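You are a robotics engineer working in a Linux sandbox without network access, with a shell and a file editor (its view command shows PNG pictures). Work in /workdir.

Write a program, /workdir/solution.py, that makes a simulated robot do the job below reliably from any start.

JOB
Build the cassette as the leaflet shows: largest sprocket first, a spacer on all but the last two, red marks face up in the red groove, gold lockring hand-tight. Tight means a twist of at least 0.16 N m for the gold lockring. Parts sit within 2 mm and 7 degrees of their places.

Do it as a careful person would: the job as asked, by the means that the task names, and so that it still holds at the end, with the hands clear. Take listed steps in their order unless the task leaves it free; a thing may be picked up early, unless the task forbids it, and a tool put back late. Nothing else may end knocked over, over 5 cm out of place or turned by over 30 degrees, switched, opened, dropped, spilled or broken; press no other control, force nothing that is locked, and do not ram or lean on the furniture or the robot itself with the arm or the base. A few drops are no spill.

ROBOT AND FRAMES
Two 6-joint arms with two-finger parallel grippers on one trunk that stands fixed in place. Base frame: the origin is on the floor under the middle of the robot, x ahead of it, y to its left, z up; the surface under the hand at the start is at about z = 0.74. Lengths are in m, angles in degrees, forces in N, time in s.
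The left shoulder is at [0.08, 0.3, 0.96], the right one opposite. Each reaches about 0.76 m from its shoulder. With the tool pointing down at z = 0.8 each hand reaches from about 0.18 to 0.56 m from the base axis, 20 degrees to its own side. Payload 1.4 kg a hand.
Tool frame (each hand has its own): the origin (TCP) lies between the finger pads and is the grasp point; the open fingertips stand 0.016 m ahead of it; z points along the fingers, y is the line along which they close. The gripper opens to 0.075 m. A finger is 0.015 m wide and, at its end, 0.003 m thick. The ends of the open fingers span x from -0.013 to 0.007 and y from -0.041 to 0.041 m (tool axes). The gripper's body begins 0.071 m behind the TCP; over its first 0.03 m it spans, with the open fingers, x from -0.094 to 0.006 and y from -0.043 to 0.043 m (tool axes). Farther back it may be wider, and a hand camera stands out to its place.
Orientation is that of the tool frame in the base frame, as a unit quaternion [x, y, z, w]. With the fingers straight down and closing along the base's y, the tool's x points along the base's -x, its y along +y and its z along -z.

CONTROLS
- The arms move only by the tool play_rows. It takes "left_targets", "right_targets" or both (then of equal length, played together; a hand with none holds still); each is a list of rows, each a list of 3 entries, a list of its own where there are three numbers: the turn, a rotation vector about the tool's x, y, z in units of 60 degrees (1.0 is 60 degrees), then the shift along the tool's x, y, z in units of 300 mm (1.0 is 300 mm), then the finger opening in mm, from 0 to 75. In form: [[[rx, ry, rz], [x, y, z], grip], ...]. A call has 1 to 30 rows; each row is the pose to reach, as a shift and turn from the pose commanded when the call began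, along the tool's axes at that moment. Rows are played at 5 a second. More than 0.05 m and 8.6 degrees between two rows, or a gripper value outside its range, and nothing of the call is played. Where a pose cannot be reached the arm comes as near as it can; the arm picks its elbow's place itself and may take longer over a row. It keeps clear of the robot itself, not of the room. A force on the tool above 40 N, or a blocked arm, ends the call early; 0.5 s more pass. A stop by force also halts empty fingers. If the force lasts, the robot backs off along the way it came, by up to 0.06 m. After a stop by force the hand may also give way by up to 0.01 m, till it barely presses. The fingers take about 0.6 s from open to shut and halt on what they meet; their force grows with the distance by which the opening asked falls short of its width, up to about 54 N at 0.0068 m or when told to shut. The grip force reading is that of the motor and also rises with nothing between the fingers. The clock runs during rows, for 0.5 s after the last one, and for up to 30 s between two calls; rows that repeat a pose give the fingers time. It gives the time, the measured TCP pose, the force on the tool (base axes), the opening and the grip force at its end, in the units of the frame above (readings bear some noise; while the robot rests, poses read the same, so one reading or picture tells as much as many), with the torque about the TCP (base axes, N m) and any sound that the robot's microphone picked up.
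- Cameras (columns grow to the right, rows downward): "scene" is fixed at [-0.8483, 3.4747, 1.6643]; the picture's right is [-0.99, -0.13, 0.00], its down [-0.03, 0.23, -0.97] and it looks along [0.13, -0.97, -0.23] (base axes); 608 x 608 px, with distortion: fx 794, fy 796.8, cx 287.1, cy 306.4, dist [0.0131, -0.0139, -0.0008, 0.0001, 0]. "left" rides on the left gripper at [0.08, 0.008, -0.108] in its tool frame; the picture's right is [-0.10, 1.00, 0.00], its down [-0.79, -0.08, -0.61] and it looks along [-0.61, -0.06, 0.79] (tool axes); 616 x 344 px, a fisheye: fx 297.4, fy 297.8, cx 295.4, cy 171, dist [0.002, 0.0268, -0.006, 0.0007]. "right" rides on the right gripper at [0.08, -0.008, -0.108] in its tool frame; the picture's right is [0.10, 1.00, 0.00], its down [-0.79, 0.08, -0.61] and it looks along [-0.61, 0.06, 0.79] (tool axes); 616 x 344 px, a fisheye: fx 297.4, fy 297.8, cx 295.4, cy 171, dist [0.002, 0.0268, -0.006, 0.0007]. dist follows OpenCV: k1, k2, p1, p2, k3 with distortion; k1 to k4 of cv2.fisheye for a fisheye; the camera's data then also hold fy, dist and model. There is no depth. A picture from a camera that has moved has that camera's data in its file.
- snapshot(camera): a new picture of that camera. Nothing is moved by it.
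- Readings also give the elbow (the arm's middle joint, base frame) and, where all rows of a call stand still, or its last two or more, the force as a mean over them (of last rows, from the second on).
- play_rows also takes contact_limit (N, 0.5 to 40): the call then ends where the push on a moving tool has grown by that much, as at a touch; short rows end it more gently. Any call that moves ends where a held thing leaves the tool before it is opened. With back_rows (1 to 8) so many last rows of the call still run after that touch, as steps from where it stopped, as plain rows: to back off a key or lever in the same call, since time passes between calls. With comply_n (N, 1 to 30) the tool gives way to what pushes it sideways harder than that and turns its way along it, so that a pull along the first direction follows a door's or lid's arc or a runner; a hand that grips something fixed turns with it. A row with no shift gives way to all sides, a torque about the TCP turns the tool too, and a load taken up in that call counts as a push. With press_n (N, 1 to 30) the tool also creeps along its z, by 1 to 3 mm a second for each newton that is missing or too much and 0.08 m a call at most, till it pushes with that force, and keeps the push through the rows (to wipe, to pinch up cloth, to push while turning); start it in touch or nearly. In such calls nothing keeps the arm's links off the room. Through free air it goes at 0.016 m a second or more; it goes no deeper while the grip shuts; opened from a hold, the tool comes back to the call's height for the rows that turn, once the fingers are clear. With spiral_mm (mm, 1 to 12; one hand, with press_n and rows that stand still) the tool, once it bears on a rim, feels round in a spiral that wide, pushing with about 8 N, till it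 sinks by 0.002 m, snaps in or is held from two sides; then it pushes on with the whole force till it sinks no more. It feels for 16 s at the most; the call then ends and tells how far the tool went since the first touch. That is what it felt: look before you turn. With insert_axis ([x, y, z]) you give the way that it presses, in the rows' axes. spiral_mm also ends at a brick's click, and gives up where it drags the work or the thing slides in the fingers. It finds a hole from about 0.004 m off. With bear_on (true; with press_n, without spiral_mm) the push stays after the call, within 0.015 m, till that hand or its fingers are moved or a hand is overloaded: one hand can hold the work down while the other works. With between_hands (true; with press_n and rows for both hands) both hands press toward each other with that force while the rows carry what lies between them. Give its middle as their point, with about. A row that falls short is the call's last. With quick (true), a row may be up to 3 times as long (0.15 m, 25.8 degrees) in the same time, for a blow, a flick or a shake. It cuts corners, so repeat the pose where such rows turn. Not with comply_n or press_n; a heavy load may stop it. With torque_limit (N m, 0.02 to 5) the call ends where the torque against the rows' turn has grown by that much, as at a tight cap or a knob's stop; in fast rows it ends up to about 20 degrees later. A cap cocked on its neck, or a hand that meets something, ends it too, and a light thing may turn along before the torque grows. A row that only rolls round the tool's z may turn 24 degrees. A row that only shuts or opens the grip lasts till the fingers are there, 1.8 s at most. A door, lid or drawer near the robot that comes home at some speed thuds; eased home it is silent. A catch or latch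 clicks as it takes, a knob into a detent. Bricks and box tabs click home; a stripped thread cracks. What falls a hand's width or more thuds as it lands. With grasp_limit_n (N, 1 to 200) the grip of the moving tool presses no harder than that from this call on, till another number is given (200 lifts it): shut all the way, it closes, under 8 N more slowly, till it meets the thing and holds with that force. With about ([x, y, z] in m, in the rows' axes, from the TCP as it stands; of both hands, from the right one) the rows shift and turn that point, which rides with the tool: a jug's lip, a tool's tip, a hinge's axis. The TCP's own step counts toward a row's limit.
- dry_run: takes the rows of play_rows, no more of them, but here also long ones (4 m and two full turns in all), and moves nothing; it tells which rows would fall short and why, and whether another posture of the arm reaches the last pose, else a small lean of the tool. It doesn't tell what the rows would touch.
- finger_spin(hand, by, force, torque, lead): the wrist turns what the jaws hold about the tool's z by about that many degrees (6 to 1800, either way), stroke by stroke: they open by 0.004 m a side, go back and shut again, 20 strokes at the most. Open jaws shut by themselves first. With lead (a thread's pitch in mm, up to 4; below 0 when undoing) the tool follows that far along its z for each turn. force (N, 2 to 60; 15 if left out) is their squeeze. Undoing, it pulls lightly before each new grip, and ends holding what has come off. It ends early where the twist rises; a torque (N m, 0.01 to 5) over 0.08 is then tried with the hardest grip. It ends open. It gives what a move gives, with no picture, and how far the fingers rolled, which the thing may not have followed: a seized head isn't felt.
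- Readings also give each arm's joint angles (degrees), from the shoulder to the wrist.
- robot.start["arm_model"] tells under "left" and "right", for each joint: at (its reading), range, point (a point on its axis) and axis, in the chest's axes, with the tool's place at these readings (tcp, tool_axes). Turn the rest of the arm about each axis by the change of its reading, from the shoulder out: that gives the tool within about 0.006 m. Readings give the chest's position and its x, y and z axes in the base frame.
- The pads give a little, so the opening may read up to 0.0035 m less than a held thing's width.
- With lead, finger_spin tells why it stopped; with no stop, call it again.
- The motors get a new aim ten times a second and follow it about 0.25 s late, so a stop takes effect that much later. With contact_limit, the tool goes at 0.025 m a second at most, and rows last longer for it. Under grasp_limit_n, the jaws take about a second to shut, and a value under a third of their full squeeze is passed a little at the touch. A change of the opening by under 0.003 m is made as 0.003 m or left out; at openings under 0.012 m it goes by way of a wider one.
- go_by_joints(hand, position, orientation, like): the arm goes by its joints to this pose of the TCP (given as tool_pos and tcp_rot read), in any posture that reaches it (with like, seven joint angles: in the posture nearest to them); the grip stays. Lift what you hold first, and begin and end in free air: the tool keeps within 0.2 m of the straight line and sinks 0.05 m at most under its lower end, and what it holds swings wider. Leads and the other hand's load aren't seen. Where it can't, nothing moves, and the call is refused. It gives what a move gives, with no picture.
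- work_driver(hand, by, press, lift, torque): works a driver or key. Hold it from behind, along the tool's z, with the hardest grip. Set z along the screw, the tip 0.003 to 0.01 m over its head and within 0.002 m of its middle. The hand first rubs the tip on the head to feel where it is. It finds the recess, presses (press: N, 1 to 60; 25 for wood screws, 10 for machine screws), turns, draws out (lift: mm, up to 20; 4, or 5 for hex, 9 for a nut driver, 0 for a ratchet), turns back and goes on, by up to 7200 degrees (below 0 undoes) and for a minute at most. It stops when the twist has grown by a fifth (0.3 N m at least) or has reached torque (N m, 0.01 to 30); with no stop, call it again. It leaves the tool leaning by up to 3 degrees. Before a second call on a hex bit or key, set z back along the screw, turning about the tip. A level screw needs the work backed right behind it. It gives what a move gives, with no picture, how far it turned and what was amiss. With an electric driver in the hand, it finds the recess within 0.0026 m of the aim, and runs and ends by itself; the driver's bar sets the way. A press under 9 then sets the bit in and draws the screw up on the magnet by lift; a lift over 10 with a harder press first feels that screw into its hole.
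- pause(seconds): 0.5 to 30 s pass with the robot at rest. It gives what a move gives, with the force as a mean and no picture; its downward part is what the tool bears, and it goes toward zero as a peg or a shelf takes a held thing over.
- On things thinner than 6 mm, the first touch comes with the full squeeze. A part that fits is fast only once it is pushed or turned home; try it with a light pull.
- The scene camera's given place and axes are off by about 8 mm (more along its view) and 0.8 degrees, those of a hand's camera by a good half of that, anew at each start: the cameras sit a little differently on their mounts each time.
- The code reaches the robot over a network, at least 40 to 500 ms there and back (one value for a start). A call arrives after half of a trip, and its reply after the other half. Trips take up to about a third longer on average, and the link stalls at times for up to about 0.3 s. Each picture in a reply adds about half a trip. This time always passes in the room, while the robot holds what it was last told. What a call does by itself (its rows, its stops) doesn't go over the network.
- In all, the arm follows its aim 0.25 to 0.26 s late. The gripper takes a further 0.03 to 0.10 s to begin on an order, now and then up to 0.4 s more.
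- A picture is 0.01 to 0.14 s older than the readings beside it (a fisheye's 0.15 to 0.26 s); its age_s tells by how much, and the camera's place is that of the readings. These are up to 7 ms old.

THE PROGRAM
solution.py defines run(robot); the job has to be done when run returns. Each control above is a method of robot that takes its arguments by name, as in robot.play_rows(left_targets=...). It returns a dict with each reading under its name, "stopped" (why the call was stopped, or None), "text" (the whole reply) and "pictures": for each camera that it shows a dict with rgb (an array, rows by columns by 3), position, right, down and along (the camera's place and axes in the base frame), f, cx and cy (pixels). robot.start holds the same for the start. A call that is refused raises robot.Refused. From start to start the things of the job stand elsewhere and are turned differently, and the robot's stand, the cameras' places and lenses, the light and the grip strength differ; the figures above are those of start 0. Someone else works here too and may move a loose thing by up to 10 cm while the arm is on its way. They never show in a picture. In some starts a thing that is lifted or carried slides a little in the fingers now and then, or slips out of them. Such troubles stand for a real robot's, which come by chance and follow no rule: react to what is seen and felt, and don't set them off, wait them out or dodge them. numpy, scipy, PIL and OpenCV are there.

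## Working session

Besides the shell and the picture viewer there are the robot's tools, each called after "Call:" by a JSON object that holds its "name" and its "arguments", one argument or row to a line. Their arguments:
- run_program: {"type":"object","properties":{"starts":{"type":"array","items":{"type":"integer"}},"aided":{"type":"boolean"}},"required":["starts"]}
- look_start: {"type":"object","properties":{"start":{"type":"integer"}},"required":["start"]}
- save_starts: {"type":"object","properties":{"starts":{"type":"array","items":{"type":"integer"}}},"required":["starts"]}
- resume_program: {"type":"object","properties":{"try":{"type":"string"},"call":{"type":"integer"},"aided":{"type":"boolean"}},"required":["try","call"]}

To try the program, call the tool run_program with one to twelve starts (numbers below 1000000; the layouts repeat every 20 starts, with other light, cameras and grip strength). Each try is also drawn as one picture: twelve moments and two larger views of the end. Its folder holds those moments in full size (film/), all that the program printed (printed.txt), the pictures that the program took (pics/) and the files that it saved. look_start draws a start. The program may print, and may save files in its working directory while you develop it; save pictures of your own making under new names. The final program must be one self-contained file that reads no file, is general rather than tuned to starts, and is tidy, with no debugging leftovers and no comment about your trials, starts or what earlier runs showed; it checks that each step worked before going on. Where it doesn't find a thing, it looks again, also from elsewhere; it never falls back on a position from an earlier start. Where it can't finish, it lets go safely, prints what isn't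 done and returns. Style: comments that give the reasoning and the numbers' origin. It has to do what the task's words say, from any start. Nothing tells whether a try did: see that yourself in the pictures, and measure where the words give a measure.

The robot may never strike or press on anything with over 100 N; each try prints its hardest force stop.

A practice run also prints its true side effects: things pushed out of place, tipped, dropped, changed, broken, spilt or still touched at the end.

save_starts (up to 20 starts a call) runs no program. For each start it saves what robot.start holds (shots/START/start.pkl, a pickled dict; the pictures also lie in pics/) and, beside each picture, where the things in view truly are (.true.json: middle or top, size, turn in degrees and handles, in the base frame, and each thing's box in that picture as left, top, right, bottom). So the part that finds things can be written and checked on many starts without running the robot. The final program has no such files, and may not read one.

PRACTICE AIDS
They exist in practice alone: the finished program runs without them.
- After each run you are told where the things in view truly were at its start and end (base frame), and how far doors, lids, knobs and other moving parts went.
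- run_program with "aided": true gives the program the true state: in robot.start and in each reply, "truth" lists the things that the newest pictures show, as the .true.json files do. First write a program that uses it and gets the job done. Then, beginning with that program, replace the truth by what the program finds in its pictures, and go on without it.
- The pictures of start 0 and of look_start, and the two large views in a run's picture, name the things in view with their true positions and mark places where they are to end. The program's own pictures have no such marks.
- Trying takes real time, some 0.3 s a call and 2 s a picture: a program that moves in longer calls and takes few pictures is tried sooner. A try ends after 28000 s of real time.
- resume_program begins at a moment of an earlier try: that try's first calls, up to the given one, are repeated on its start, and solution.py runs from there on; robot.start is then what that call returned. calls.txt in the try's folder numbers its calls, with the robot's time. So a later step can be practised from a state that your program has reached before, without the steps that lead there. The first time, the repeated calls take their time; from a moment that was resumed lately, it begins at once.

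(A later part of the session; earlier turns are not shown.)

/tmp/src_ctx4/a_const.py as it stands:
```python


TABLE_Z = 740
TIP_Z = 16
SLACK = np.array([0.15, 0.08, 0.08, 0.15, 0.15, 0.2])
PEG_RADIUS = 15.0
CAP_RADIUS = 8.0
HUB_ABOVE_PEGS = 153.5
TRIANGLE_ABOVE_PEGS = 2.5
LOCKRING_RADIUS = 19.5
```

```bash
cd /workdir; ls src dev; wc -l src/*.py; cat src/build.sh
```

```text
dev:
__pycache__
cal1.py
dbg.py
design.py
ed.py
fake.py
fake2.py
fake3.py
fake4.py
fake5.py
fing.py
fit0.py
fits.py
held.py
hook.py
inject.py
kin.py
lay.py
lg.sh
lib0.py
loc0.py
loc1.py
map0.py
map1.py
map2.py
montage.py
near.py
old9
probe2.py
rec.py
replay.py
see.py
sol.py
sol_batch.py
sol_drops.py
sol_full.py
sol_rec.py
stiff.py
t_common.py
vis.py

src:
a_base.py
a_const.py
a_dev.py
b_arm.py
build.sh
c_pic.py
d_fit.py
e_shapes.py
f_room.py
g_survey.py
h_parts.py
i_bench.py
j_picks.py
k_hub.py
l_rescue.py
m_main.py
    74 src/a_base.py
    27 src/a_const.py
    12 src/a_dev.py
   259 src/b_arm.py
   122 src/c_pic.py
   182 src/d_fit.py
    60 src/e_shapes.py
   191 src/f_room.py
   255 src/g_survey.py
   146 src/h_parts.py
   200 src/i_bench.py
   177 src/j_picks.py
   260 src/k_hub.py
   317 src/l_rescue.py
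   172 src/m_main.py
  2454 total
#!/bin/bash
cd /workdir/src; cat [a-z]_*.py > /workdir/dev/sol.py
```

```bash
cd /workdir; cat src/a_base.py src/a_const.py src/a_dev.py src/b_arm.py
```

```text
from collections import namedtuple
from contextlib import suppress
from functools import partial

import cv2
import numpy as np
from scipy.optimize import least_squares
from scipy.spatial.transform import Rotation

# ---------------------------------------------------------------------------
# Poses: 4 x 4 matrices, lengths in mm, angles in degrees
# ---------------------------------------------------------------------------

UP = np.array([0.0, 0.0, 1.0])


class Trouble(Exception):
    """A step did not work; the text says what was seen or felt."""


def unit(vector):
    vector = np.asarray(vector, float)
    return vector / np.linalg.norm(vector, axis=-1, keepdims=True)


def pose(place=(0, 0, 0), turn=(0, 0, 0)):
    """Pose from a place and a rotation vector."""
    result = np.eye(4)
    result[:3, :3] = cv2.Rodrigues(np.radians(np.asarray(turn, float)))[0]
    result[:3, 3] = place
    return result


def frame(place, z_axis, x_hint):
    """Pose with the given z axis and its x axis as near to the hint as can be."""
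    z_axis = unit(z_axis)
    x_axis = unit(x_hint - z_axis * (z_axis @ x_hint))
    result = pose(place)
    result[:3, :3] = np.c_[x_axis, np.cross(z_axis, x_axis), z_axis]
    return result


def placed(where, points):
    return np.asarray(points, float) @ where[:3, :3].T + where[:3, 3]


def moved(where, shift=(0, 0, 0), turn=(0, 0, 0), about=None):
    """The pose turned about a point (its own origin if none) and shifted, in base axes."""
    about = where[:3, 3] if about is None else np.asarray(about, float)
    return pose(about + shift, turn) @ pose(-about) @ where


def difference(goal, now):
    """Shift and rotation vector, in base axes, that take `now` to `goal`."""
    turn = Rotation.from_matrix(goal[:3, :3] @ now[:3, :3].T).as_rotvec(degrees=True)
    return np.r_[goal[:3, 3] - now[:3, 3], turn]


def level(azimuth):
    """Level unit vector(s) at an azimuth."""
    angle = np.radians(azimuth)
    return np.stack([np.cos(angle), np.sin(angle), 0 * angle], -1)


def azimuth(vector):
    return np.degrees(np.arctan2(vector[1], vector[0]))


def wrapped(angle, period=360):
    return (angle + period / 2) % period - period / 2


norm = np.linalg.norm
inverse = np.linalg.inv


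# ---------------------------------------------------------------------------
# Sizes (mm). The robot's are given; the kit's are measured in close-up pictures.
# ---------------------------------------------------------------------------

TABLE_Z = 740
TIP_Z = 16                          # the fingertips, ahead of the TCP
PAD_CORNER = (6.5, 0, TIP_Z)        # the pads' corner on the camera's side
OPEN = 75
RELEASE = 16                        # how much wider the fingers go to let go

# The order on the leaflet: these sprockets stand in racks, the smallest lies on a peg.
RACKED, SMALLEST, SPACERS = (32, 28, 24, 21, 18, 16, 14), 12, 6
SPROCKET_THICKNESS, SMALLEST_THICKNESS, TOOTH_TIP = 1.8, 5.0, 2.5
TAB_RADIUS, NOTCH_RADIUS = 16.2, 17.45
MARK_RADIUS, SMALLEST_MARK_RADIUS = 20.7, 18.4
SPACER_RADIUS, SPACER_BORE, SPACER_THICKNESS = 21.0, 17.6, 3.0
LOCKRING_RADIUS, LOCKRING_BORE, LOCKRING_HEIGHT = 19.3, 11.0, 12.0
FLANGE, COLLAR_RADIUS, THREAD_PITCH = 5.0, 14.3, 1.06
PEG_RADIUS, PEG_HEIGHT, RACK_THICKNESS = 15.0, 13.5, 13.0
CAP_RADIUS, BODY_LENGTH = 7.7, 35.0                 # the axle's cap is flush with the splined body
HUB_ABOVE_PEGS, TRIANGLE_ABOVE_PEGS, LOCKRING_ABOVE_PEGS = 153.5, 2.5, 4.5
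LEAFLET_FOOT, LEAFLET_LEAN = (115, 0, -174), 29     # from the top of the hub; degrees

# N m. The job asks for 0.16, and the joints' friction may show as up to 0.2 more.
STROKE_TORQUE, TIGHTENING_TORQUE = 0.3, 0.4
DEV = {}  #D
def say(*a): DEV['r'].say(*a) if DEV else None  #D
def note(p, outline, where): DEV['r'].note('fit', outline=outline, where=where, pic=p.n) if DEV else None  #D
def truth(name):  #D
    T = getattr(DEV.get('r'), '__dict__', {}).get('truth', {}); hub = T.get('hub stand')  #D
    S = sorted([t for k, t in T.items() if hub and t.get('centre', [0, 0, 0])[2] > .875 and 'leaf' not in k], key=lambda t: t['centre'][2])  #D
    return [(t['name'][:12], np.round(1000 * np.array(t['centre']) - [1000 * hub['centre'][0], 1000 * hub['centre'][1], 919]).tolist(), t.get('yaw'), t.get('tilt')) for t in S[-1:]]  #D
def lies(part):  #D
    W = {32: 'thirty-two', 28: 'twenty-eight', 24: 'twenty-four', 21: 'twenty-one', 18: 'eighteen', 16: 'sixteen', 14: 'fourteen', 12: 'twelve'}  #D
    t = getattr(DEV.get('r'), '__dict__', {}).get('truth', {}).get(W[part.teeth] + '-tooth sprocket' if part.teeth else 'gold ' + part.name)  #D
    return t and ('TRUE', np.round(1000 * np.array(t['centre'])).tolist(), t.get('yaw'), t.get('tilt'))  #D
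def state(bench, part, tag=None): DEV['freeze']((bench, part), tag or f"t{DEV['r'].n}") if DEV else None  #D


# ---------------------------------------------------------------------------
# One arm: its model, and motion that makes up for the joints' friction
# ---------------------------------------------------------------------------

# play_rows allows 50 mm and 8.6 degrees a row, and 30 rows a call.
ROW_MM, ROW_DEGREES, ROWS = 40, 6.5, 30
STIFFNESS = np.array([1.4, 1.4, 1.45, 0.25, 0.18, 0.17])       # N m a degree; torque readings over the joints' lag
HAND_CENTRE = (-35, 0, -90)     # about where the hand's weight acts, tool axes


class Arm:
    """Joint angles are always in terms of the readings; `true` poses are where
    the hand really is, going by the errors that the survey has measured."""

    def __init__(self, robot, side):
        self.robot, self.side = robot, side
        self.outward = 1 if side == "left" else -1
        model = robot.start["arm_model"][side]
        limits = np.array(model["range"], float)
        self.real = limits[:, 1] > limits[:, 0]          # the list holds one dummy joint
        self.low, self.high = limits[self.real].T
        # The elbow is straight at 14 degrees; short of that the hand can still be steered.
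        self.low[2] = 19
        # Swung farther inward, the elbow would come in front of the robot's head.
        self.high[0] = 58
        chest = 1000 * np.array(robot.start["chest position"])
        self.rest = np.array(model["at"], float)[self.real]
        self.points = 1000 * np.array(model["point"])[self.real] + chest
        self.axes = unit(np.array(model["axis"])[self.real])
        self.cross = np.cross(np.eye(3), self.axes[:, None])
        tool_axes = np.array(model["tool_axes"])
        self.rest_tool = frame(1000 * np.array(model["tcp"]) + chest, tool_axes[2], tool_axes[0])
        self.grip = OPEN                # the opening that is asked for
        self.read(robot.start)
        self.given_mount = inverse(self.tool(self.joints)) @ camera_pose(robot.start["pictures"][side])
        self.finger_mount = self.given_mount.copy()
        self.forget_errors()
        self.command = self.joints.copy()
        self.command_known, self.stopped = False, None

    # --- model

    def forget_errors(self):
        self.offset = np.zeros(6)       # true less read joint angles
        self.play = np.zeros(6)         # slack that the hand's weight takes up
        self.focal = 1.0                # true over given focal length
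        self.mount = self.finger_mount  # the camera's pose in tool axes

    def links(self, joints):
        """How each link has moved from the model's posture; takes stacks of postures."""
        angle = np.radians(joints - self.rest)[..., None, None]
        turns = np.eye(3) + np.sin(angle) * self.cross + (1 - np.cos(angle)) * self.cross @ self.cross
        links = np.zeros(turns.shape[:-2] + (4, 4))
        links[..., :3, :3], links[..., 3, 3] = turns, 1
        links[..., :3, 3] = self.points - (turns @ self.points[:, :, None])[..., 0]
        for i in range(1, 6):
            links[..., i, :, :] = links[..., i - 1, :, :] @ links[..., i, :, :]
        return links

    def tool(self, joints):
        return self.links(joints)[..., 5, :, :] @ self.rest_tool

    def hinges(self, joints):
        """Points on the joints' axes, the axes, and the tool's pose."""
        links = self.links(joints)
        turns = links[..., :3, :3]
        points = (turns @ self.points[:, :, None])[..., 0] + links[..., :3, 3]
        return points, (turns @ self.axes[:, :, None])[..., 0], links[..., 5, :, :] @ self.rest_tool

    def jacobian(self, joints):
        points, axes, tool = self.hinges(joints)
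        return np.vstack([np.radians(np.cross(axes, tool[:3, 3] - points)).T, axes.T]), tool

    def weight_side(self, joints):
        """For each joint, -1 to 1: the side of its slack on which the hand's weight lays it."""
        points, axes, tool = self.hinges(joints)
        centre = tool[..., None, :3, :3] @ np.array(HAND_CENTRE, float) + tool[..., None, :3, 3]
        lever = (np.cross(centre - points, -UP) * axes).sum(-1)
        return np.tanh(lever / 5)

    def errors(self, joints):
        return self.offset + self.play * self.weight_side(joints)

    def true(self, joints=None):
        joints = self.joints if joints is None else joints
        return self.tool(joints + self.errors(joints))

    def solve(self, goal, seed=None, margin=1.5, within=0.05):
        """Joint readings that truly put the tool at the goal, or within so many mm of it; None if there are none."""
        joints = np.array(self.joints if seed is None else seed, float)
        low, high = self.low + margin, self.high - margin
        weights = np.array([1, 1, 1, 3, 3, 3.0])          # a degree counts as 3 mm
        for _ in range(60):
            jacobian, tool = self.jacobian(joints + self.errors(joints))
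            miss = difference(goal, tool) * weights
            if norm(miss) < 0.01:
                break
            jacobian *= weights[:, None]
            # A joint that is pushed against its stop is left out.
            pull = jacobian.T @ miss
            jacobian[:, (joints <= low) & (pull < 0) | (joints >= high) & (pull > 0)] = 0
            step = np.linalg.solve(jacobian.T @ jacobian + 1e-3 * norm(miss) * np.eye(6), jacobian.T @ miss)
            before, joints = joints, np.clip(joints + step * min(1, 20 / max(abs(step).max(), 1)), low, high)
            if norm(joints - before) < 1e-3:
                break
        return joints if norm(miss) < within else None

    def from_stops(self, joints):
        """How many degrees the nearest joint is from the end of its range."""
        return np.minimum(joints - self.low, self.high - joints).min()

    # --- readings

    def read(self, reply):
        """Take in a reply. The joints read to 0.1 degrees, a millimetre at the
        hand, so they are refined with the tool's place, which reads to 0.1 mm."""
        side = self.side
        rough = np.array(reply[side + "_joint angles"], float)[self.real]
        jacobian, tool = self.jacobian(rough)
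        miss = 1000 * np.array(reply[side + "_tool_pos"]) - tool[:3, 3]
        shifts = jacobian[:3]
        self.joints = rough + shifts.T @ np.linalg.solve(shifts @ shifts.T + 2 * np.eye(3), miss)
        self.opening = 1000 * reply[side + "_opening"]
        self.squeeze = reply[side + "_finger_force"]
        self.force = np.array(reply[side + "_contact_force"], float)
        self.torque = np.array(reply[side + "_ft_torque"], float)

    def holds(self):
        """Whether something keeps the fingers apart. The thinnest part reads 0.9 mm."""
        return self.opening > self.grip + 0.6 and self.squeeze > 8

    # --- motion

    def synchronise(self):
        """Rows count from the commanded pose, which can't be read. At the start
        and after a stop, an absolute move to where the hand stands fixes it."""
        tool = self.tool(self.joints)
        like = np.zeros(len(self.real))
        like[self.real] = self.joints
        self.command, self.command_known = self.joints.copy(), True
        try:
            self.read(self.robot.go_by_joints(
                hand=self.side, position=(tool[:3, 3] / 1000).tolist(),
                orientation=Rotation.from_matrix(tool[:3, :3]).as_quat().tolist(), like=like.tolist()))
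        except self.robot.Refused:
            # Close to the other arm it is refused. The measured pose has to do till the next call.
            self.command_known = False

    def play_commands(self, commands, **options):
        """Play joint commands, one to a row. Tells whether all were played."""
        for first in range(0, len(commands), ROWS):
            batch = commands[first:first + ROWS]
            steps = inverse(self.tool(self.command)) @ self.tool(np.array(batch))
            turns = Rotation.from_matrix(steps[:, :3, :3]).as_rotvec(degrees=True)
            rows = [[(turn / 60).tolist(), (step[:3, 3] / 300).tolist(), float(self.grip)]
                    for turn, step in zip(turns, steps)]
            try:
                reply = self.robot.play_rows(**{self.side + "_targets": rows}, **options)
            except self.robot.Refused as refusal:
                raise Trouble(f"the robot refused a move: {refusal}") from refusal
            self.read(reply)
            self.command, self.stopped = batch[-1], reply["stopped"]
            if reply["stopped"] or "out of reach" in reply["text"]:
                self.command, self.command_known = self.joints.copy(), False
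                return False
        return True

    def follow(self, path, speed=ROW_MM, rest=2, **options):
        """Command the postures in turn, at `speed` mm a row, then rest for some rows."""
        if not self.command_known:
            self.synchronise()
        commands, here = [], self.command
        for posture in path:
            change = posture - here
            tools = self.tool(here + np.linspace(0, 1, 21)[:, None] * change)
            shift = norm(np.diff(tools[:, :3, 3], axis=0), axis=1).max()
            turn = Rotation.from_matrix(tools[1:, :3, :3] @ inverse(tools[:-1, :3, :3])).magnitude().max()
            count = int(20 * max(shift / speed, np.degrees(turn) / ROW_DEGREES * ROW_MM / max(speed, 10))) + 1
            commands += [here + change * k / count for k in range(1, count + 1)]
            here = posture
        return self.play_commands(commands + commands[-1:] * rest, **options)

    def line(self, goals):
        """Postures along straight lines through true poses; None if they leave the arm's reach."""
        start, path = self.true(self.command), [self.command]
        for goal in goals:
            way = difference(goal, start)
            count = int(max(norm(way[:3]) / 8, norm(way[3:]) / 4)) + 1
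            for k in range(1, count + 1):
                path.append(self.solve(moved(start, way[:3] * k / count, way[3:] * k / count), path[-1], margin=0.7, within=8))
                if path[-1] is None:
                    return None
            start = goal
        return path[1:]

    def try_slide(self, *goals, speed=8, **options):
        """Command the hand along straight lines through true poses. Tells whether it went unstopped."""
        path = self.line(goals)
        if path is None:
            raise Trouble(f"the {self.side} hand can't reach {goals[-1][:3, 3].round()}")
        return self.follow(path, speed, **options)

    def slide(self, *goals, **options):
        if not self.try_slide(*goals, **options):
            raise Trouble(f"the {self.side} hand was stopped: {self.stopped or 'out of reach'}")

    def lag(self):
        return difference(self.true(self.command), self.true())

    def led(self, goal, lag=None):
        """The command for a goal, if the hand trails it as it trails its command now."""
        lag = self.lag() if lag is None else lag
        return moved(goal, lag[:3], lag[3:])

    def pushing(self, goal, force):
        """The joint command with which the soft joints hold the hand at the goal while it exerts a force."""
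        joints = self.solve(goal)
        if joints is None:
            raise Trouble(f"the {self.side} hand can't reach {goal[:3, 3].round()}")
        torques = np.degrees(force @ self.jacobian(joints + self.errors(joints))[0][:3]) / 1000
        return np.clip(joints + torques / STIFFNESS, self.low + 0.7, self.high - 0.7)

    def lower_to(self, goal, within, back=UP):
        """Come down on a true pose from the side `back`, in free air, to within so many mm.

        The joints stick and slip, so a small nudge either does nothing or jumps.
        Coming down anew with a corrected aim ends more alike each time."""
        self.slide(self.led(goal), speed=5)
        for _ in range(4):
            if norm(difference(goal, self.true())[:3]) < within:
                break
            # In free air the hand hangs below its command, or at most 4 mm above it.
            if self.lag()[2] < -9:
                raise Trouble(f"the {self.side} hand came down on something")
            aim = self.led(goal)
            self.slide(moved(aim, 12 * back), aim, speed=4)

    def land(self, goal, back):
        """Come down from the side `back` till the fingertips bear lightly on what is at the goal."""
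        self.lower_to(moved(goal, 8 * back), 1.8, back)
        aim = self.led(moved(goal, -4 * back))
        self.slide(aim, speed=3)
        for _ in range(2):
            # Pressed down, the tips of a dipping hand slide ahead; the next aim allows for that.
            miss = difference(goal, self.true())[:3]
            rise = miss @ back
            if norm(miss - rise * back) < 2.5:
                break
            aim = moved(aim, miss - (rise + min(rise, 0) / 2) * back)
            self.slide(moved(aim, 14 * back), aim, speed=4)

        self.grip = opening
        self.follow([self.command], rest=5)

    def look(self):
        return Picture(self, self.robot.snapshot(camera=self.side)["pictures"][self.side])
```

```bash
cd /workdir; cat src/c_pic.py src/d_fit.py src/e_shapes.py
```

```text
# ---------------------------------------------------------------------------
# Pictures
# ---------------------------------------------------------------------------

def camera_pose(data):
    return frame(1000 * np.array(data["position"]), data["along"], np.array(data["right"]))


class Picture:
    """A fisheye picture, with the camera's place corrected by the arm's known errors."""

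    def __init__(self, arm, data):
        self.arm, self.joints = arm, arm.joints.copy()
        self.rgb = data["rgb"].astype(np.float32)
        self.given_focal = np.array([data["f"], data["fy"]])
        self.centre = np.array([data["cx"], data["cy"]])
        self.bend = np.r_[np.array(data["dist"])[::-1], 1]
        self.read_tool = camera_pose(data) @ inverse(arm.given_mount)
        self.directions = {}
        self.correct()

    def correct(self, slack=0):
        arm = self.arm
        self.focal = self.given_focal * arm.focal
        true = arm.tool(self.joints + arm.errors(self.joints) + slack)
        self.tool = true @ inverse(arm.tool(self.joints)) @ self.read_tool
        self.camera = self.tool @ arm.mount

    def project(self, points):
        """Pixels of points in the base frame (the model of cv2.fisheye)."""
        local = (points - self.camera[:3, 3]) @ self.camera[:3, :3]
        off_axis = np.maximum(norm(local[..., :2], axis=-1, keepdims=True), 1e-9)
        angle = np.arctan2(off_axis, local[..., 2:])
        return self.centre + self.focal * local[..., :2] / off_axis * angle * np.polyval(self.bend, angle ** 2)

    def rays(self, pixels):
        flat = (np.asarray(pixels, float) - self.centre) / self.focal
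        angle = bent = np.maximum(norm(flat, axis=-1, keepdims=True), 1e-9)
        for _ in range(6):
            angle = bent / np.polyval(self.bend, angle ** 2)
        return np.concatenate([flat / bent * np.sin(angle), np.cos(angle)], -1) @ self.camera[:3, :3].T

    def on_level(self, pixels, height):
        """Where the pixels' rays meet a level plane; rays that don't go down end far away."""
        rays, eye = self.rays(pixels), self.camera[:3, 3]
        return eye + rays * (eye[2] - height) / np.maximum(-rays[..., 2:], 1e-3)

    def inside(self, pixels, border=4):
        size = np.array(self.rgb.shape[1::-1])
        return ((pixels >= border) & (pixels < size - border)).all(-1)

    def sample(self, pixels, image=None):
        pixels = pixels.astype(np.float32)
        image = self.rgb if image is None else image
        return cv2.remap(image, pixels[..., 0], pixels[..., 1], cv2.INTER_CUBIC, borderMode=cv2.BORDER_REPLICATE)

    def edge_directions(self, blur=1.1):
        """For each pixel: how clear an edge it shows (0 to 1), and that times the cosine and
        the sine of twice its normal's angle. Steps of under 6 grey levels a pixel count little."""
        if blur not in self.directions:
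            across, down = (cv2.Sobel(self.rgb, -1, *order, scale=1 / 8) for order in ((1, 0), (0, 1)))
            terms = np.dstack([term.sum(2) for term in (across ** 2 + down ** 2, across ** 2 - down ** 2, 2 * across * down)])
            terms = cv2.GaussianBlur(terms, (0, 0), 1.1)
            self.directions[blur] = cv2.GaussianBlur(terms / (terms[..., :1] + 6 ** 2), (0, 0), max(blur - 1.1, 0.01))
        return self.directions[blur]

    def jaggedness(self):
        """High where edges of several directions lie close together, as along a row of teeth."""
        clear, cosine, sine = cv2.split(self.edge_directions(4.5))
        return clear - np.hypot(cosine, sine)

    # --- coloured patches

    def redness(self):
        red, green, blue = cv2.split(self.rgb)
        return (red - np.maximum(green, blue) - abs(green - blue)) / (red + 30)

    def goldness(self):
        red, green, blue = cv2.split(self.rgb)
        return np.minimum(red - blue, 2.2 * (green - blue)) / (red + 30)

    def rims(self, mask, least):
        """Outer rims (pixels) of the mask's patches that lie wholly in the picture."""
        found = cv2.findContours(mask.astype(np.uint8), cv2.RETR_LIST, cv2.CHAIN_APPROX_NONE)[0]
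        outer = [rim[:, 0] for rim in found if len(rim) >= least and cv2.contourArea(rim, True) <= 0]
        return [rim for rim in outer if len(rim) < 600 and self.inside(rim, 2).all()]

    def red_spots(self):
        """Middle (pixel) of each small red patch, and the mean colour round it."""
        redness, spots = self.redness(), []
        for rim in self.rims(redness > 0.2, 4):
            (left, top), (right, bottom) = rim.min(0) - 2, rim.max(0) + 3
            if max(right - left, bottom - top) < 45 and redness[top:bottom, left:right].max() > 0.28:
                weight = np.clip(redness[top:bottom, left:right] - 0.08, 0, None) * self.rgb[top:bottom, left:right, 0]
                rows, columns = np.mgrid[top:bottom, left:right]
                middle = np.array([(weight * columns).sum(), (weight * rows).sum()]) / weight.sum()
                around = middle + (rim - middle) + 4 * unit(rim - middle + 1e-6)
                spots.append((middle, np.median(self.sample(around[None])[0], axis=0)))
        return spots

    def round_patches(self, image, levels, height, radius, tolerance, roundness=0.06):
        """Middles (pixels) of patches that, laid on the level plane, are circles of about that radius."""
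        found = []
        for threshold in levels:
            for rim in self.rims(image > threshold, 20):
                flat = self.on_level(rim, height)[:, :2]
                mean = flat.mean(0)
                if abs(norm(flat - mean, axis=1).mean() / radius - 1) > tolerance:
                    continue
                # An ellipse, since the camera's tilt may be known badly.
                middle, sides, angle = cv2.fitEllipse((flat - mean).astype(np.float32))
                local = (flat - mean - middle) @ pose(turn=(0, 0, angle))[:2, :2] / np.maximum(sides, 1e-3) * 2
                error = norm(local, axis=1).std()
                if error < roundness and min(sides) > (1 - 1.3 * tolerance) * max(sides):
                    found.append((error, self.project(np.r_[mean + middle, height])))
        best = []
        for _, pixel in sorted(found, key=lambda entry: entry[0]):
            if all(norm(pixel - other) > 5 for other in best):
                best.append(pixel)
        return best


# ---------------------------------------------------------------------------
# Fitting a known outline to a picture
# ---------------------------------------------------------------------------
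# An outline is an array of rows: point (3), tangent (3), direction out of the
# material (3), and shade: 1 where the material is the lighter side of the edge,
# -1 where it is the darker one, 0 where that depends on the light.

def edge(points, tangents, outward, shade):
    points = np.asarray(points, float)
    return np.c_[points, unit(tangents) + 0 * points, unit(outward) + 0 * points, np.full(len(points), shade)]


def stroke(start, end, count, outward, shade=0):
    shares = (np.arange(count) + 0.5)[:, None] / count
    return edge(start + shares * np.subtract(end, start), np.subtract(end, start), outward, shade)


def circle(radius, height, count, shade=0, hole=False, middle=(0, 0, 0)):
    angles = np.arange(count) * 360 / count
    spokes = level(angles)
    return edge(middle + radius * spokes + height * UP, level(angles + 90), -spokes if hole else spokes, shade)


def outline_in(picture, outline, where):
    """Pixels of the outline, and the edges' normals in the picture."""
    points = placed(where, outline[:, :3])
    pixels = picture.project(points)
    along = unit(picture.project(points + 0.1 * outline[:, 3:6] @ where[:3, :3].T) - pixels + 1e-9)
    out = picture.project(points + 0.1 * outline[:, 6:9] @ where[:3, :3].T) - pixels
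    normals = along[:, ::-1] * (1, -1)
    return pixels, normals * np.where((normals * out).sum(1) < 0, -1, 1)[:, None]


def edge_strengths(picture, pixels, normals, shades, span):
    """Offsets along the normals, and how sharply the colour changes at each."""
    offsets = np.arange(-span - 0.75, span + 0.76, 0.25)
    lines = pixels[:, None] + offsets[:, None] * normals[:, None]
    sideways = 0.8 * normals[:, None, ::-1] * (1, -1)
    colours = sum(picture.sample(lines + k * sideways) for k in (-1, 0, 1)) / 3
    change = colours[:, 6:] - colours[:, :-6]
    strength = norm(change, axis=2)
    return offsets[3:-3], np.where(shades[:, None] * change.sum(2) <= 0, strength, 0)


def slid(picture, outline, where, span):
    """The pose shifted across the line of sight, by up to `span` pixels, to where most edges agree."""
    pixels, normals = outline_in(picture, outline, where)
    seen = picture.inside(pixels)
    offsets, strength = edge_strengths(picture, pixels[seen], normals[seen], outline[seen, 9], 1.5 * span + 1)
    # One strong edge must not outvote many faint ones.
    votes = cv2.GaussianBlur(strength ** 2 / (strength ** 2 + 25 ** 2), (9, 1), 2.5)
    votes -= cv2.blur(votes, (25, 1))
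    steps = np.arange(-span, span + 0.1, 0.5)
    shifts = np.stack(np.meshgrid(steps, steps), -1).reshape(-1, 2)
    columns = np.round((shifts @ normals[seen].T - offsets[0]) * 4).astype(int)
    scores = votes[np.arange(seen.sum()), columns].mean(1) * (1 - 0.15 * (norm(shifts, axis=1) / span) ** 2)
    return onto_pixel(picture, where, outline[seen, :3].mean(0), shift=shifts[scores.argmax()]), scores.max()


def onto_pixel(picture, where, point, pixel=None, shift=0):
    """The pose shifted across the line of sight so that one of its points shows at that pixel."""
    point, eye = placed(where, point), picture.camera[:3, 3]
    pixel = picture.project(point) + shift if pixel is None else pixel
    return moved(where, eye + picture.rays(pixel) * norm(point - eye) - point)


class Edges:
    """The edges that a picture shows within `span` pixels of an outline."""

    def __init__(self, picture, outline, where, span):
        pixels, normals = outline_in(picture, outline, where)
        seen = picture.inside(pixels)
        self.picture, self.points, self.normals = picture, outline[seen, :3], normals[seen]
        self.pixels, self.trust = pixels[seen], np.zeros(seen.sum())
        if not seen.any():
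            return
        offsets, strength = edge_strengths(picture, self.pixels, self.normals, outline[seen, 9], span + 0.25)
        before, here, after = strength[:, :-2], strength[:, 1:-1], strength[:, 2:]
        peaks = np.where((here >= before) & (here > after), here, 0)
        pick = np.arange(len(peaks)), (np.sqrt(peaks) * np.exp(-(offsets[1:-1] / span) ** 2)).argmax(1)
        bend = np.minimum(before[pick] - 2 * here[pick] + after[pick], -1e-6)
        found = offsets[1:-1][pick[1]] + 0.25 * np.clip(0.5 * (before[pick] - after[pick]) / bend, -1, 1)
        self.pixels = self.pixels + found[:, None] * self.normals
        # Steps of under 10 grey levels are the picture's grain.
        self.trust = np.clip((peaks[pick] - 10) / 25, 0, 1)

    def misses(self, where):
        return ((self.picture.project(placed(where, self.points)) - self.pixels) * self.normals).sum(1)


def fit(views, guess, spread, start=None, spans=(3, 2, 1.5, 1.5)):
    """Pose at which outlines lie on the edges of pictures, and the share of them that does.

    `views` lists (picture, outline). `spread` tells how far the guess may be off:
    mm along and degrees about its own axes. The search begins at `start`."""
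    spread = np.asarray(spread, float)
    change = np.zeros(6) if start is None else difference(inverse(guess) @ start, np.eye(4))
    for span in spans:
        edges = [Edges(picture, outline, guess @ pose(change[:3], change[3:]), span) for picture, outline in views]
        trust = np.concatenate([found.trust for found in edges])
        if len(trust) < 8:
            return guess, 0.0

        def misses(values):
            return np.concatenate([found.misses(guess @ pose(values[:3], values[3:])) for found in edges])

        miss = misses(change)
        slopes = np.stack([misses(change + 0.01 * step) - miss for step in np.eye(6)], 1) / 0.01
        for _ in range(3):
            weights = trust / (1 + (miss / (0.4 * span)) ** 2) ** 2 / 0.5 ** 2      # an edge is good to half a pixel
            system = slopes.T @ (weights[:, None] * slopes) + np.diag(spread ** -2)
            change = change - np.linalg.solve(system, slopes.T @ (weights * miss) + change / spread ** 2)
            miss = misses(change)
    return guess @ pose(change[:3], change[3:]), np.mean((trust > 0) & (abs(miss) < 0.7))


def find(picture, outline, guess, spread, reach_pixels=12, spans=(3, 2, 1.5, 1.5)):
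    """Like `fit`, for a thing that may show some pixels away from where it is expected."""
    if picture.inside(picture.project(placed(guess, outline[:, :3]))).sum() < 8:
        return guess, 0.0
    return fit([(picture, outline)], guess, spread, slid(picture, outline, guess, reach_pixels)[0], spans)


def matched(picture, outline, where, span):
    """Score (0 to 1) and pose of the best shift across the line of sight, by up to `span` pixels.
    Unlike `slid` it copes with teeth that are more than a few pixels off."""
    pixels, normals = outline_in(picture, outline, where)
    seen = picture.inside(pixels, -span)
    if seen.sum() < 0.3 * len(outline):
        return 0.0, where
    spots = pixels[seen].round().astype(int)
    corner, size = spots.min(0), np.ptp(spots, axis=0) + 1
    angles = 2 * np.arctan2(normals[seen, 1], normals[seen, 0])
    pattern = np.zeros((size[1], size[0], 2), np.float32)
    np.add.at(pattern, tuple((spots - corner).T[::-1]), np.c_[np.cos(angles), np.sin(angles)] / len(outline))
    window = cv2.warpAffine(picture.edge_directions()[..., 1:], np.c_[np.eye(2), span - corner], tuple((size + 2 * span).tolist()))
    _, score, _, place = cv2.minMaxLoc(cv2.matchTemplate(window, pattern, cv2.TM_CCORR))
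    return score, onto_pixel(picture, where, outline[:, :3].mean(0), shift=np.subtract(place, span))


def hunt(picture, outline, guesses, span, spread):
    """Score and pose of the best fit that begins at one of many guesses."""
    starts = sorted((matched(picture, outline, guess, span) for guess in guesses), key=lambda start: -start[0])
    poses = [fit([(picture, outline)], start, spread)[0] for _, start in starts[:4]]
    return max((matched(picture, outline, where, 0) for where in poses), key=lambda result: result[0])


def smooth_rings(picture, outline, floor, low, high):
    """Likely poses of a ring that lies flat on the floor, between two corners of it, the likeliest first."""
    guesses = [floor @ pose((x, y, 0)) for x in range(low[0], high[0], 18) for y in range(low[1], high[1], 18)]
    return [where for _, where in sorted((matched(picture, outline, guess, 13) for guess in guesses), key=lambda result: -result[0])]


def jagged_rings(picture, radius, floor, low, high):
    """Likely poses of a ring of teeth that lies or leans on the floor, between two corners of it, the likeliest first.

    The picture is cast into a block of 3 mm cells. For each tilt, the sum of that block's
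    shifted copies scores all places at once; a wider ring has to be free of teeth."""
    step, pad = 3, int(radius / 3) + 5
    sizes = np.subtract(high, low) // step
    cells = np.moveaxis(np.mgrid[-pad:sizes[0] + pad, -pad:sizes[1] + pad, -4:2 * pad], 0, -1) * step + np.r_[low, 0]
    pixels = picture.project(placed(floor, cells.reshape(len(cells), -1, 3)))
    # The clutter round the floor is left out.
    behind = placed(inverse(floor), picture.on_level(pixels, floor[2, 3]))[..., :2]
    seen = picture.inside(pixels) & ((behind > np.subtract(low, 25)) & (behind < np.add(high, 25))).all(-1)
    block = np.moveaxis((picture.sample(pixels, picture.jaggedness()) * seen).reshape(cells.shape[:3]), 2, 0).copy()
    sights = unit(placed(inverse(floor), picture.camera[:3, 3]) - cells[pad:-pad, pad:-pad, 4])
    found = []
    for tilt in range(0, 78, 7):
        for bearing in np.linspace(0, 360, int(52 * np.sin(np.radians(tilt))) + 1, endpoint=False):
            # It rests on the floor itself, or on a peg.
            for rise in np.array([1, PEG_HEIGHT]) + radius * np.sin(np.radians(tilt)):
                where, score = pose(rise * UP, tilt * level(bearing)), 0
                for weight, ring in ((1, radius), (-0.5, radius + 10)):
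                    for x, y, z in (placed(where, ring * level(np.arange(0, 360, 15))) / step).round().astype(int) + (pad, pad, 4):
                        score = score + weight * block[z, x:x + sizes[0], y:y + sizes[1]]
                score *= sights @ where[:3, 2] > 0.45       # seen edge on, a ring fits any line
                place = np.unravel_index(score.argmax(), sizes)
                found.append((score.max(), floor @ moved(where, np.r_[low + step * np.array(place), 0])))
    return [where for _, where in sorted(found, key=lambda entry: -entry[0])]


# ---------------------------------------------------------------------------
# Outlines of the fingers and the parts, measured in close-up pictures
# ---------------------------------------------------------------------------

# The outer ridge of a shut finger on the camera's side, from its tip backward (tool axes).
RIDGE = np.array([[6.4, 1.76, 12.3], [6.9, 6.25, -14.0], [7.0, 19.1, -45.0]])


def finger_outline(opening):
    parts = []
    for side in (1, -1):
        tip, bend, root = (RIDGE + (0, opening / 2, 0)) * (1, side, 1)
        parts += [stroke(tip, bend, 12, (0, side, 0), -1), stroke(bend, root, 20, (0, side, 0), -1),
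                  stroke(tip + (0, -0.4 * side, 0.7), tip + (0, -1.2 * side, 0.7), 2, (0, 0, 1), -1)]
    return np.vstack(parts)


def arc(radius, first, last, count, hole=False, shade=0, height=0):
    angles = first + (np.arange(count) + 0.5) / count * (last - first)
    spokes = level(angles)
    return edge(radius * spokes + height * UP, level(angles + 90), -spokes if hole else spokes, shade)


def bore_outline():
    """Nine tabs and the notches between them; the wide tab with the red mark points along -x."""
    parts = [arc(TAB_RADIUS, 169, 191, 3, True, 1)]
    for middle in range(-160, 161, 40):
        first, last = max(middle - 10.5, -165.5), min(middle + 10.5, 165.5)
        parts.append(arc(NOTCH_RADIUS, first + 3, last - 3, 3, True, 1))
        if middle < 160:
            parts.append(arc(TAB_RADIUS, last + 3, last + 16, 3, True, 1))
        for angle, way in ((first, 90), (last, -90)):
            parts.append(stroke(TAB_RADIUS * level(angle), NOTCH_RADIUS * level(angle), 1, level(angle + way), 1))
    return np.vstack(parts)


def pitch_radius(teeth):
    return 12.7 / 2 / np.sin(np.pi / teeth)          # half-inch chain


def teeth_outline(teeth):
    """Tip, flanks and root of every tooth."""
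    shares, heights = [0, 0.08, 0.24, 0.36, 0.5, 0.64, 0.76, 0.92], [2.5, 2.4, -0.7, -3.0, -3.9, -3.0, -0.7, 2.4]
    angles = 180 + (np.arange(teeth)[:, None] + shares).ravel() * 360 / teeth
    points = (pitch_radius(teeth) + np.tile(heights, teeth))[:, None] * level(angles)
    tangents = np.roll(points, -1, 0) - np.roll(points, 1, 0)
    return edge(points, tangents, np.cross(tangents, UP), 0)[::2]


def hidden(picture, points, tool, opening):
    """Which points a hand hides from the camera, going by a box round each finger and one round its body."""
    shares = np.r_[0, 0.02, 0.05, 0.09, 0.14, np.arange(0.2, 0.8, 0.05)][:, None, None]
    x, y, z = np.moveaxis(placed(inverse(tool), points + shares * (picture.camera[:3, 3] - points)), -1, 0)
    back, out = TIP_Z - z, abs(y) - opening / 2
    thickness = np.interp(back, (0, 30, 60), (3, 6.5, 19))
    finger = (back > -2) & (x > -10 - 0.7 * back) & (out > -2) & (out < thickness + 2)
    body = (z < -66) & (x > -98) & (abs(y) < 46)
    return ((x < 9) & (finger | body)).any(0)
```

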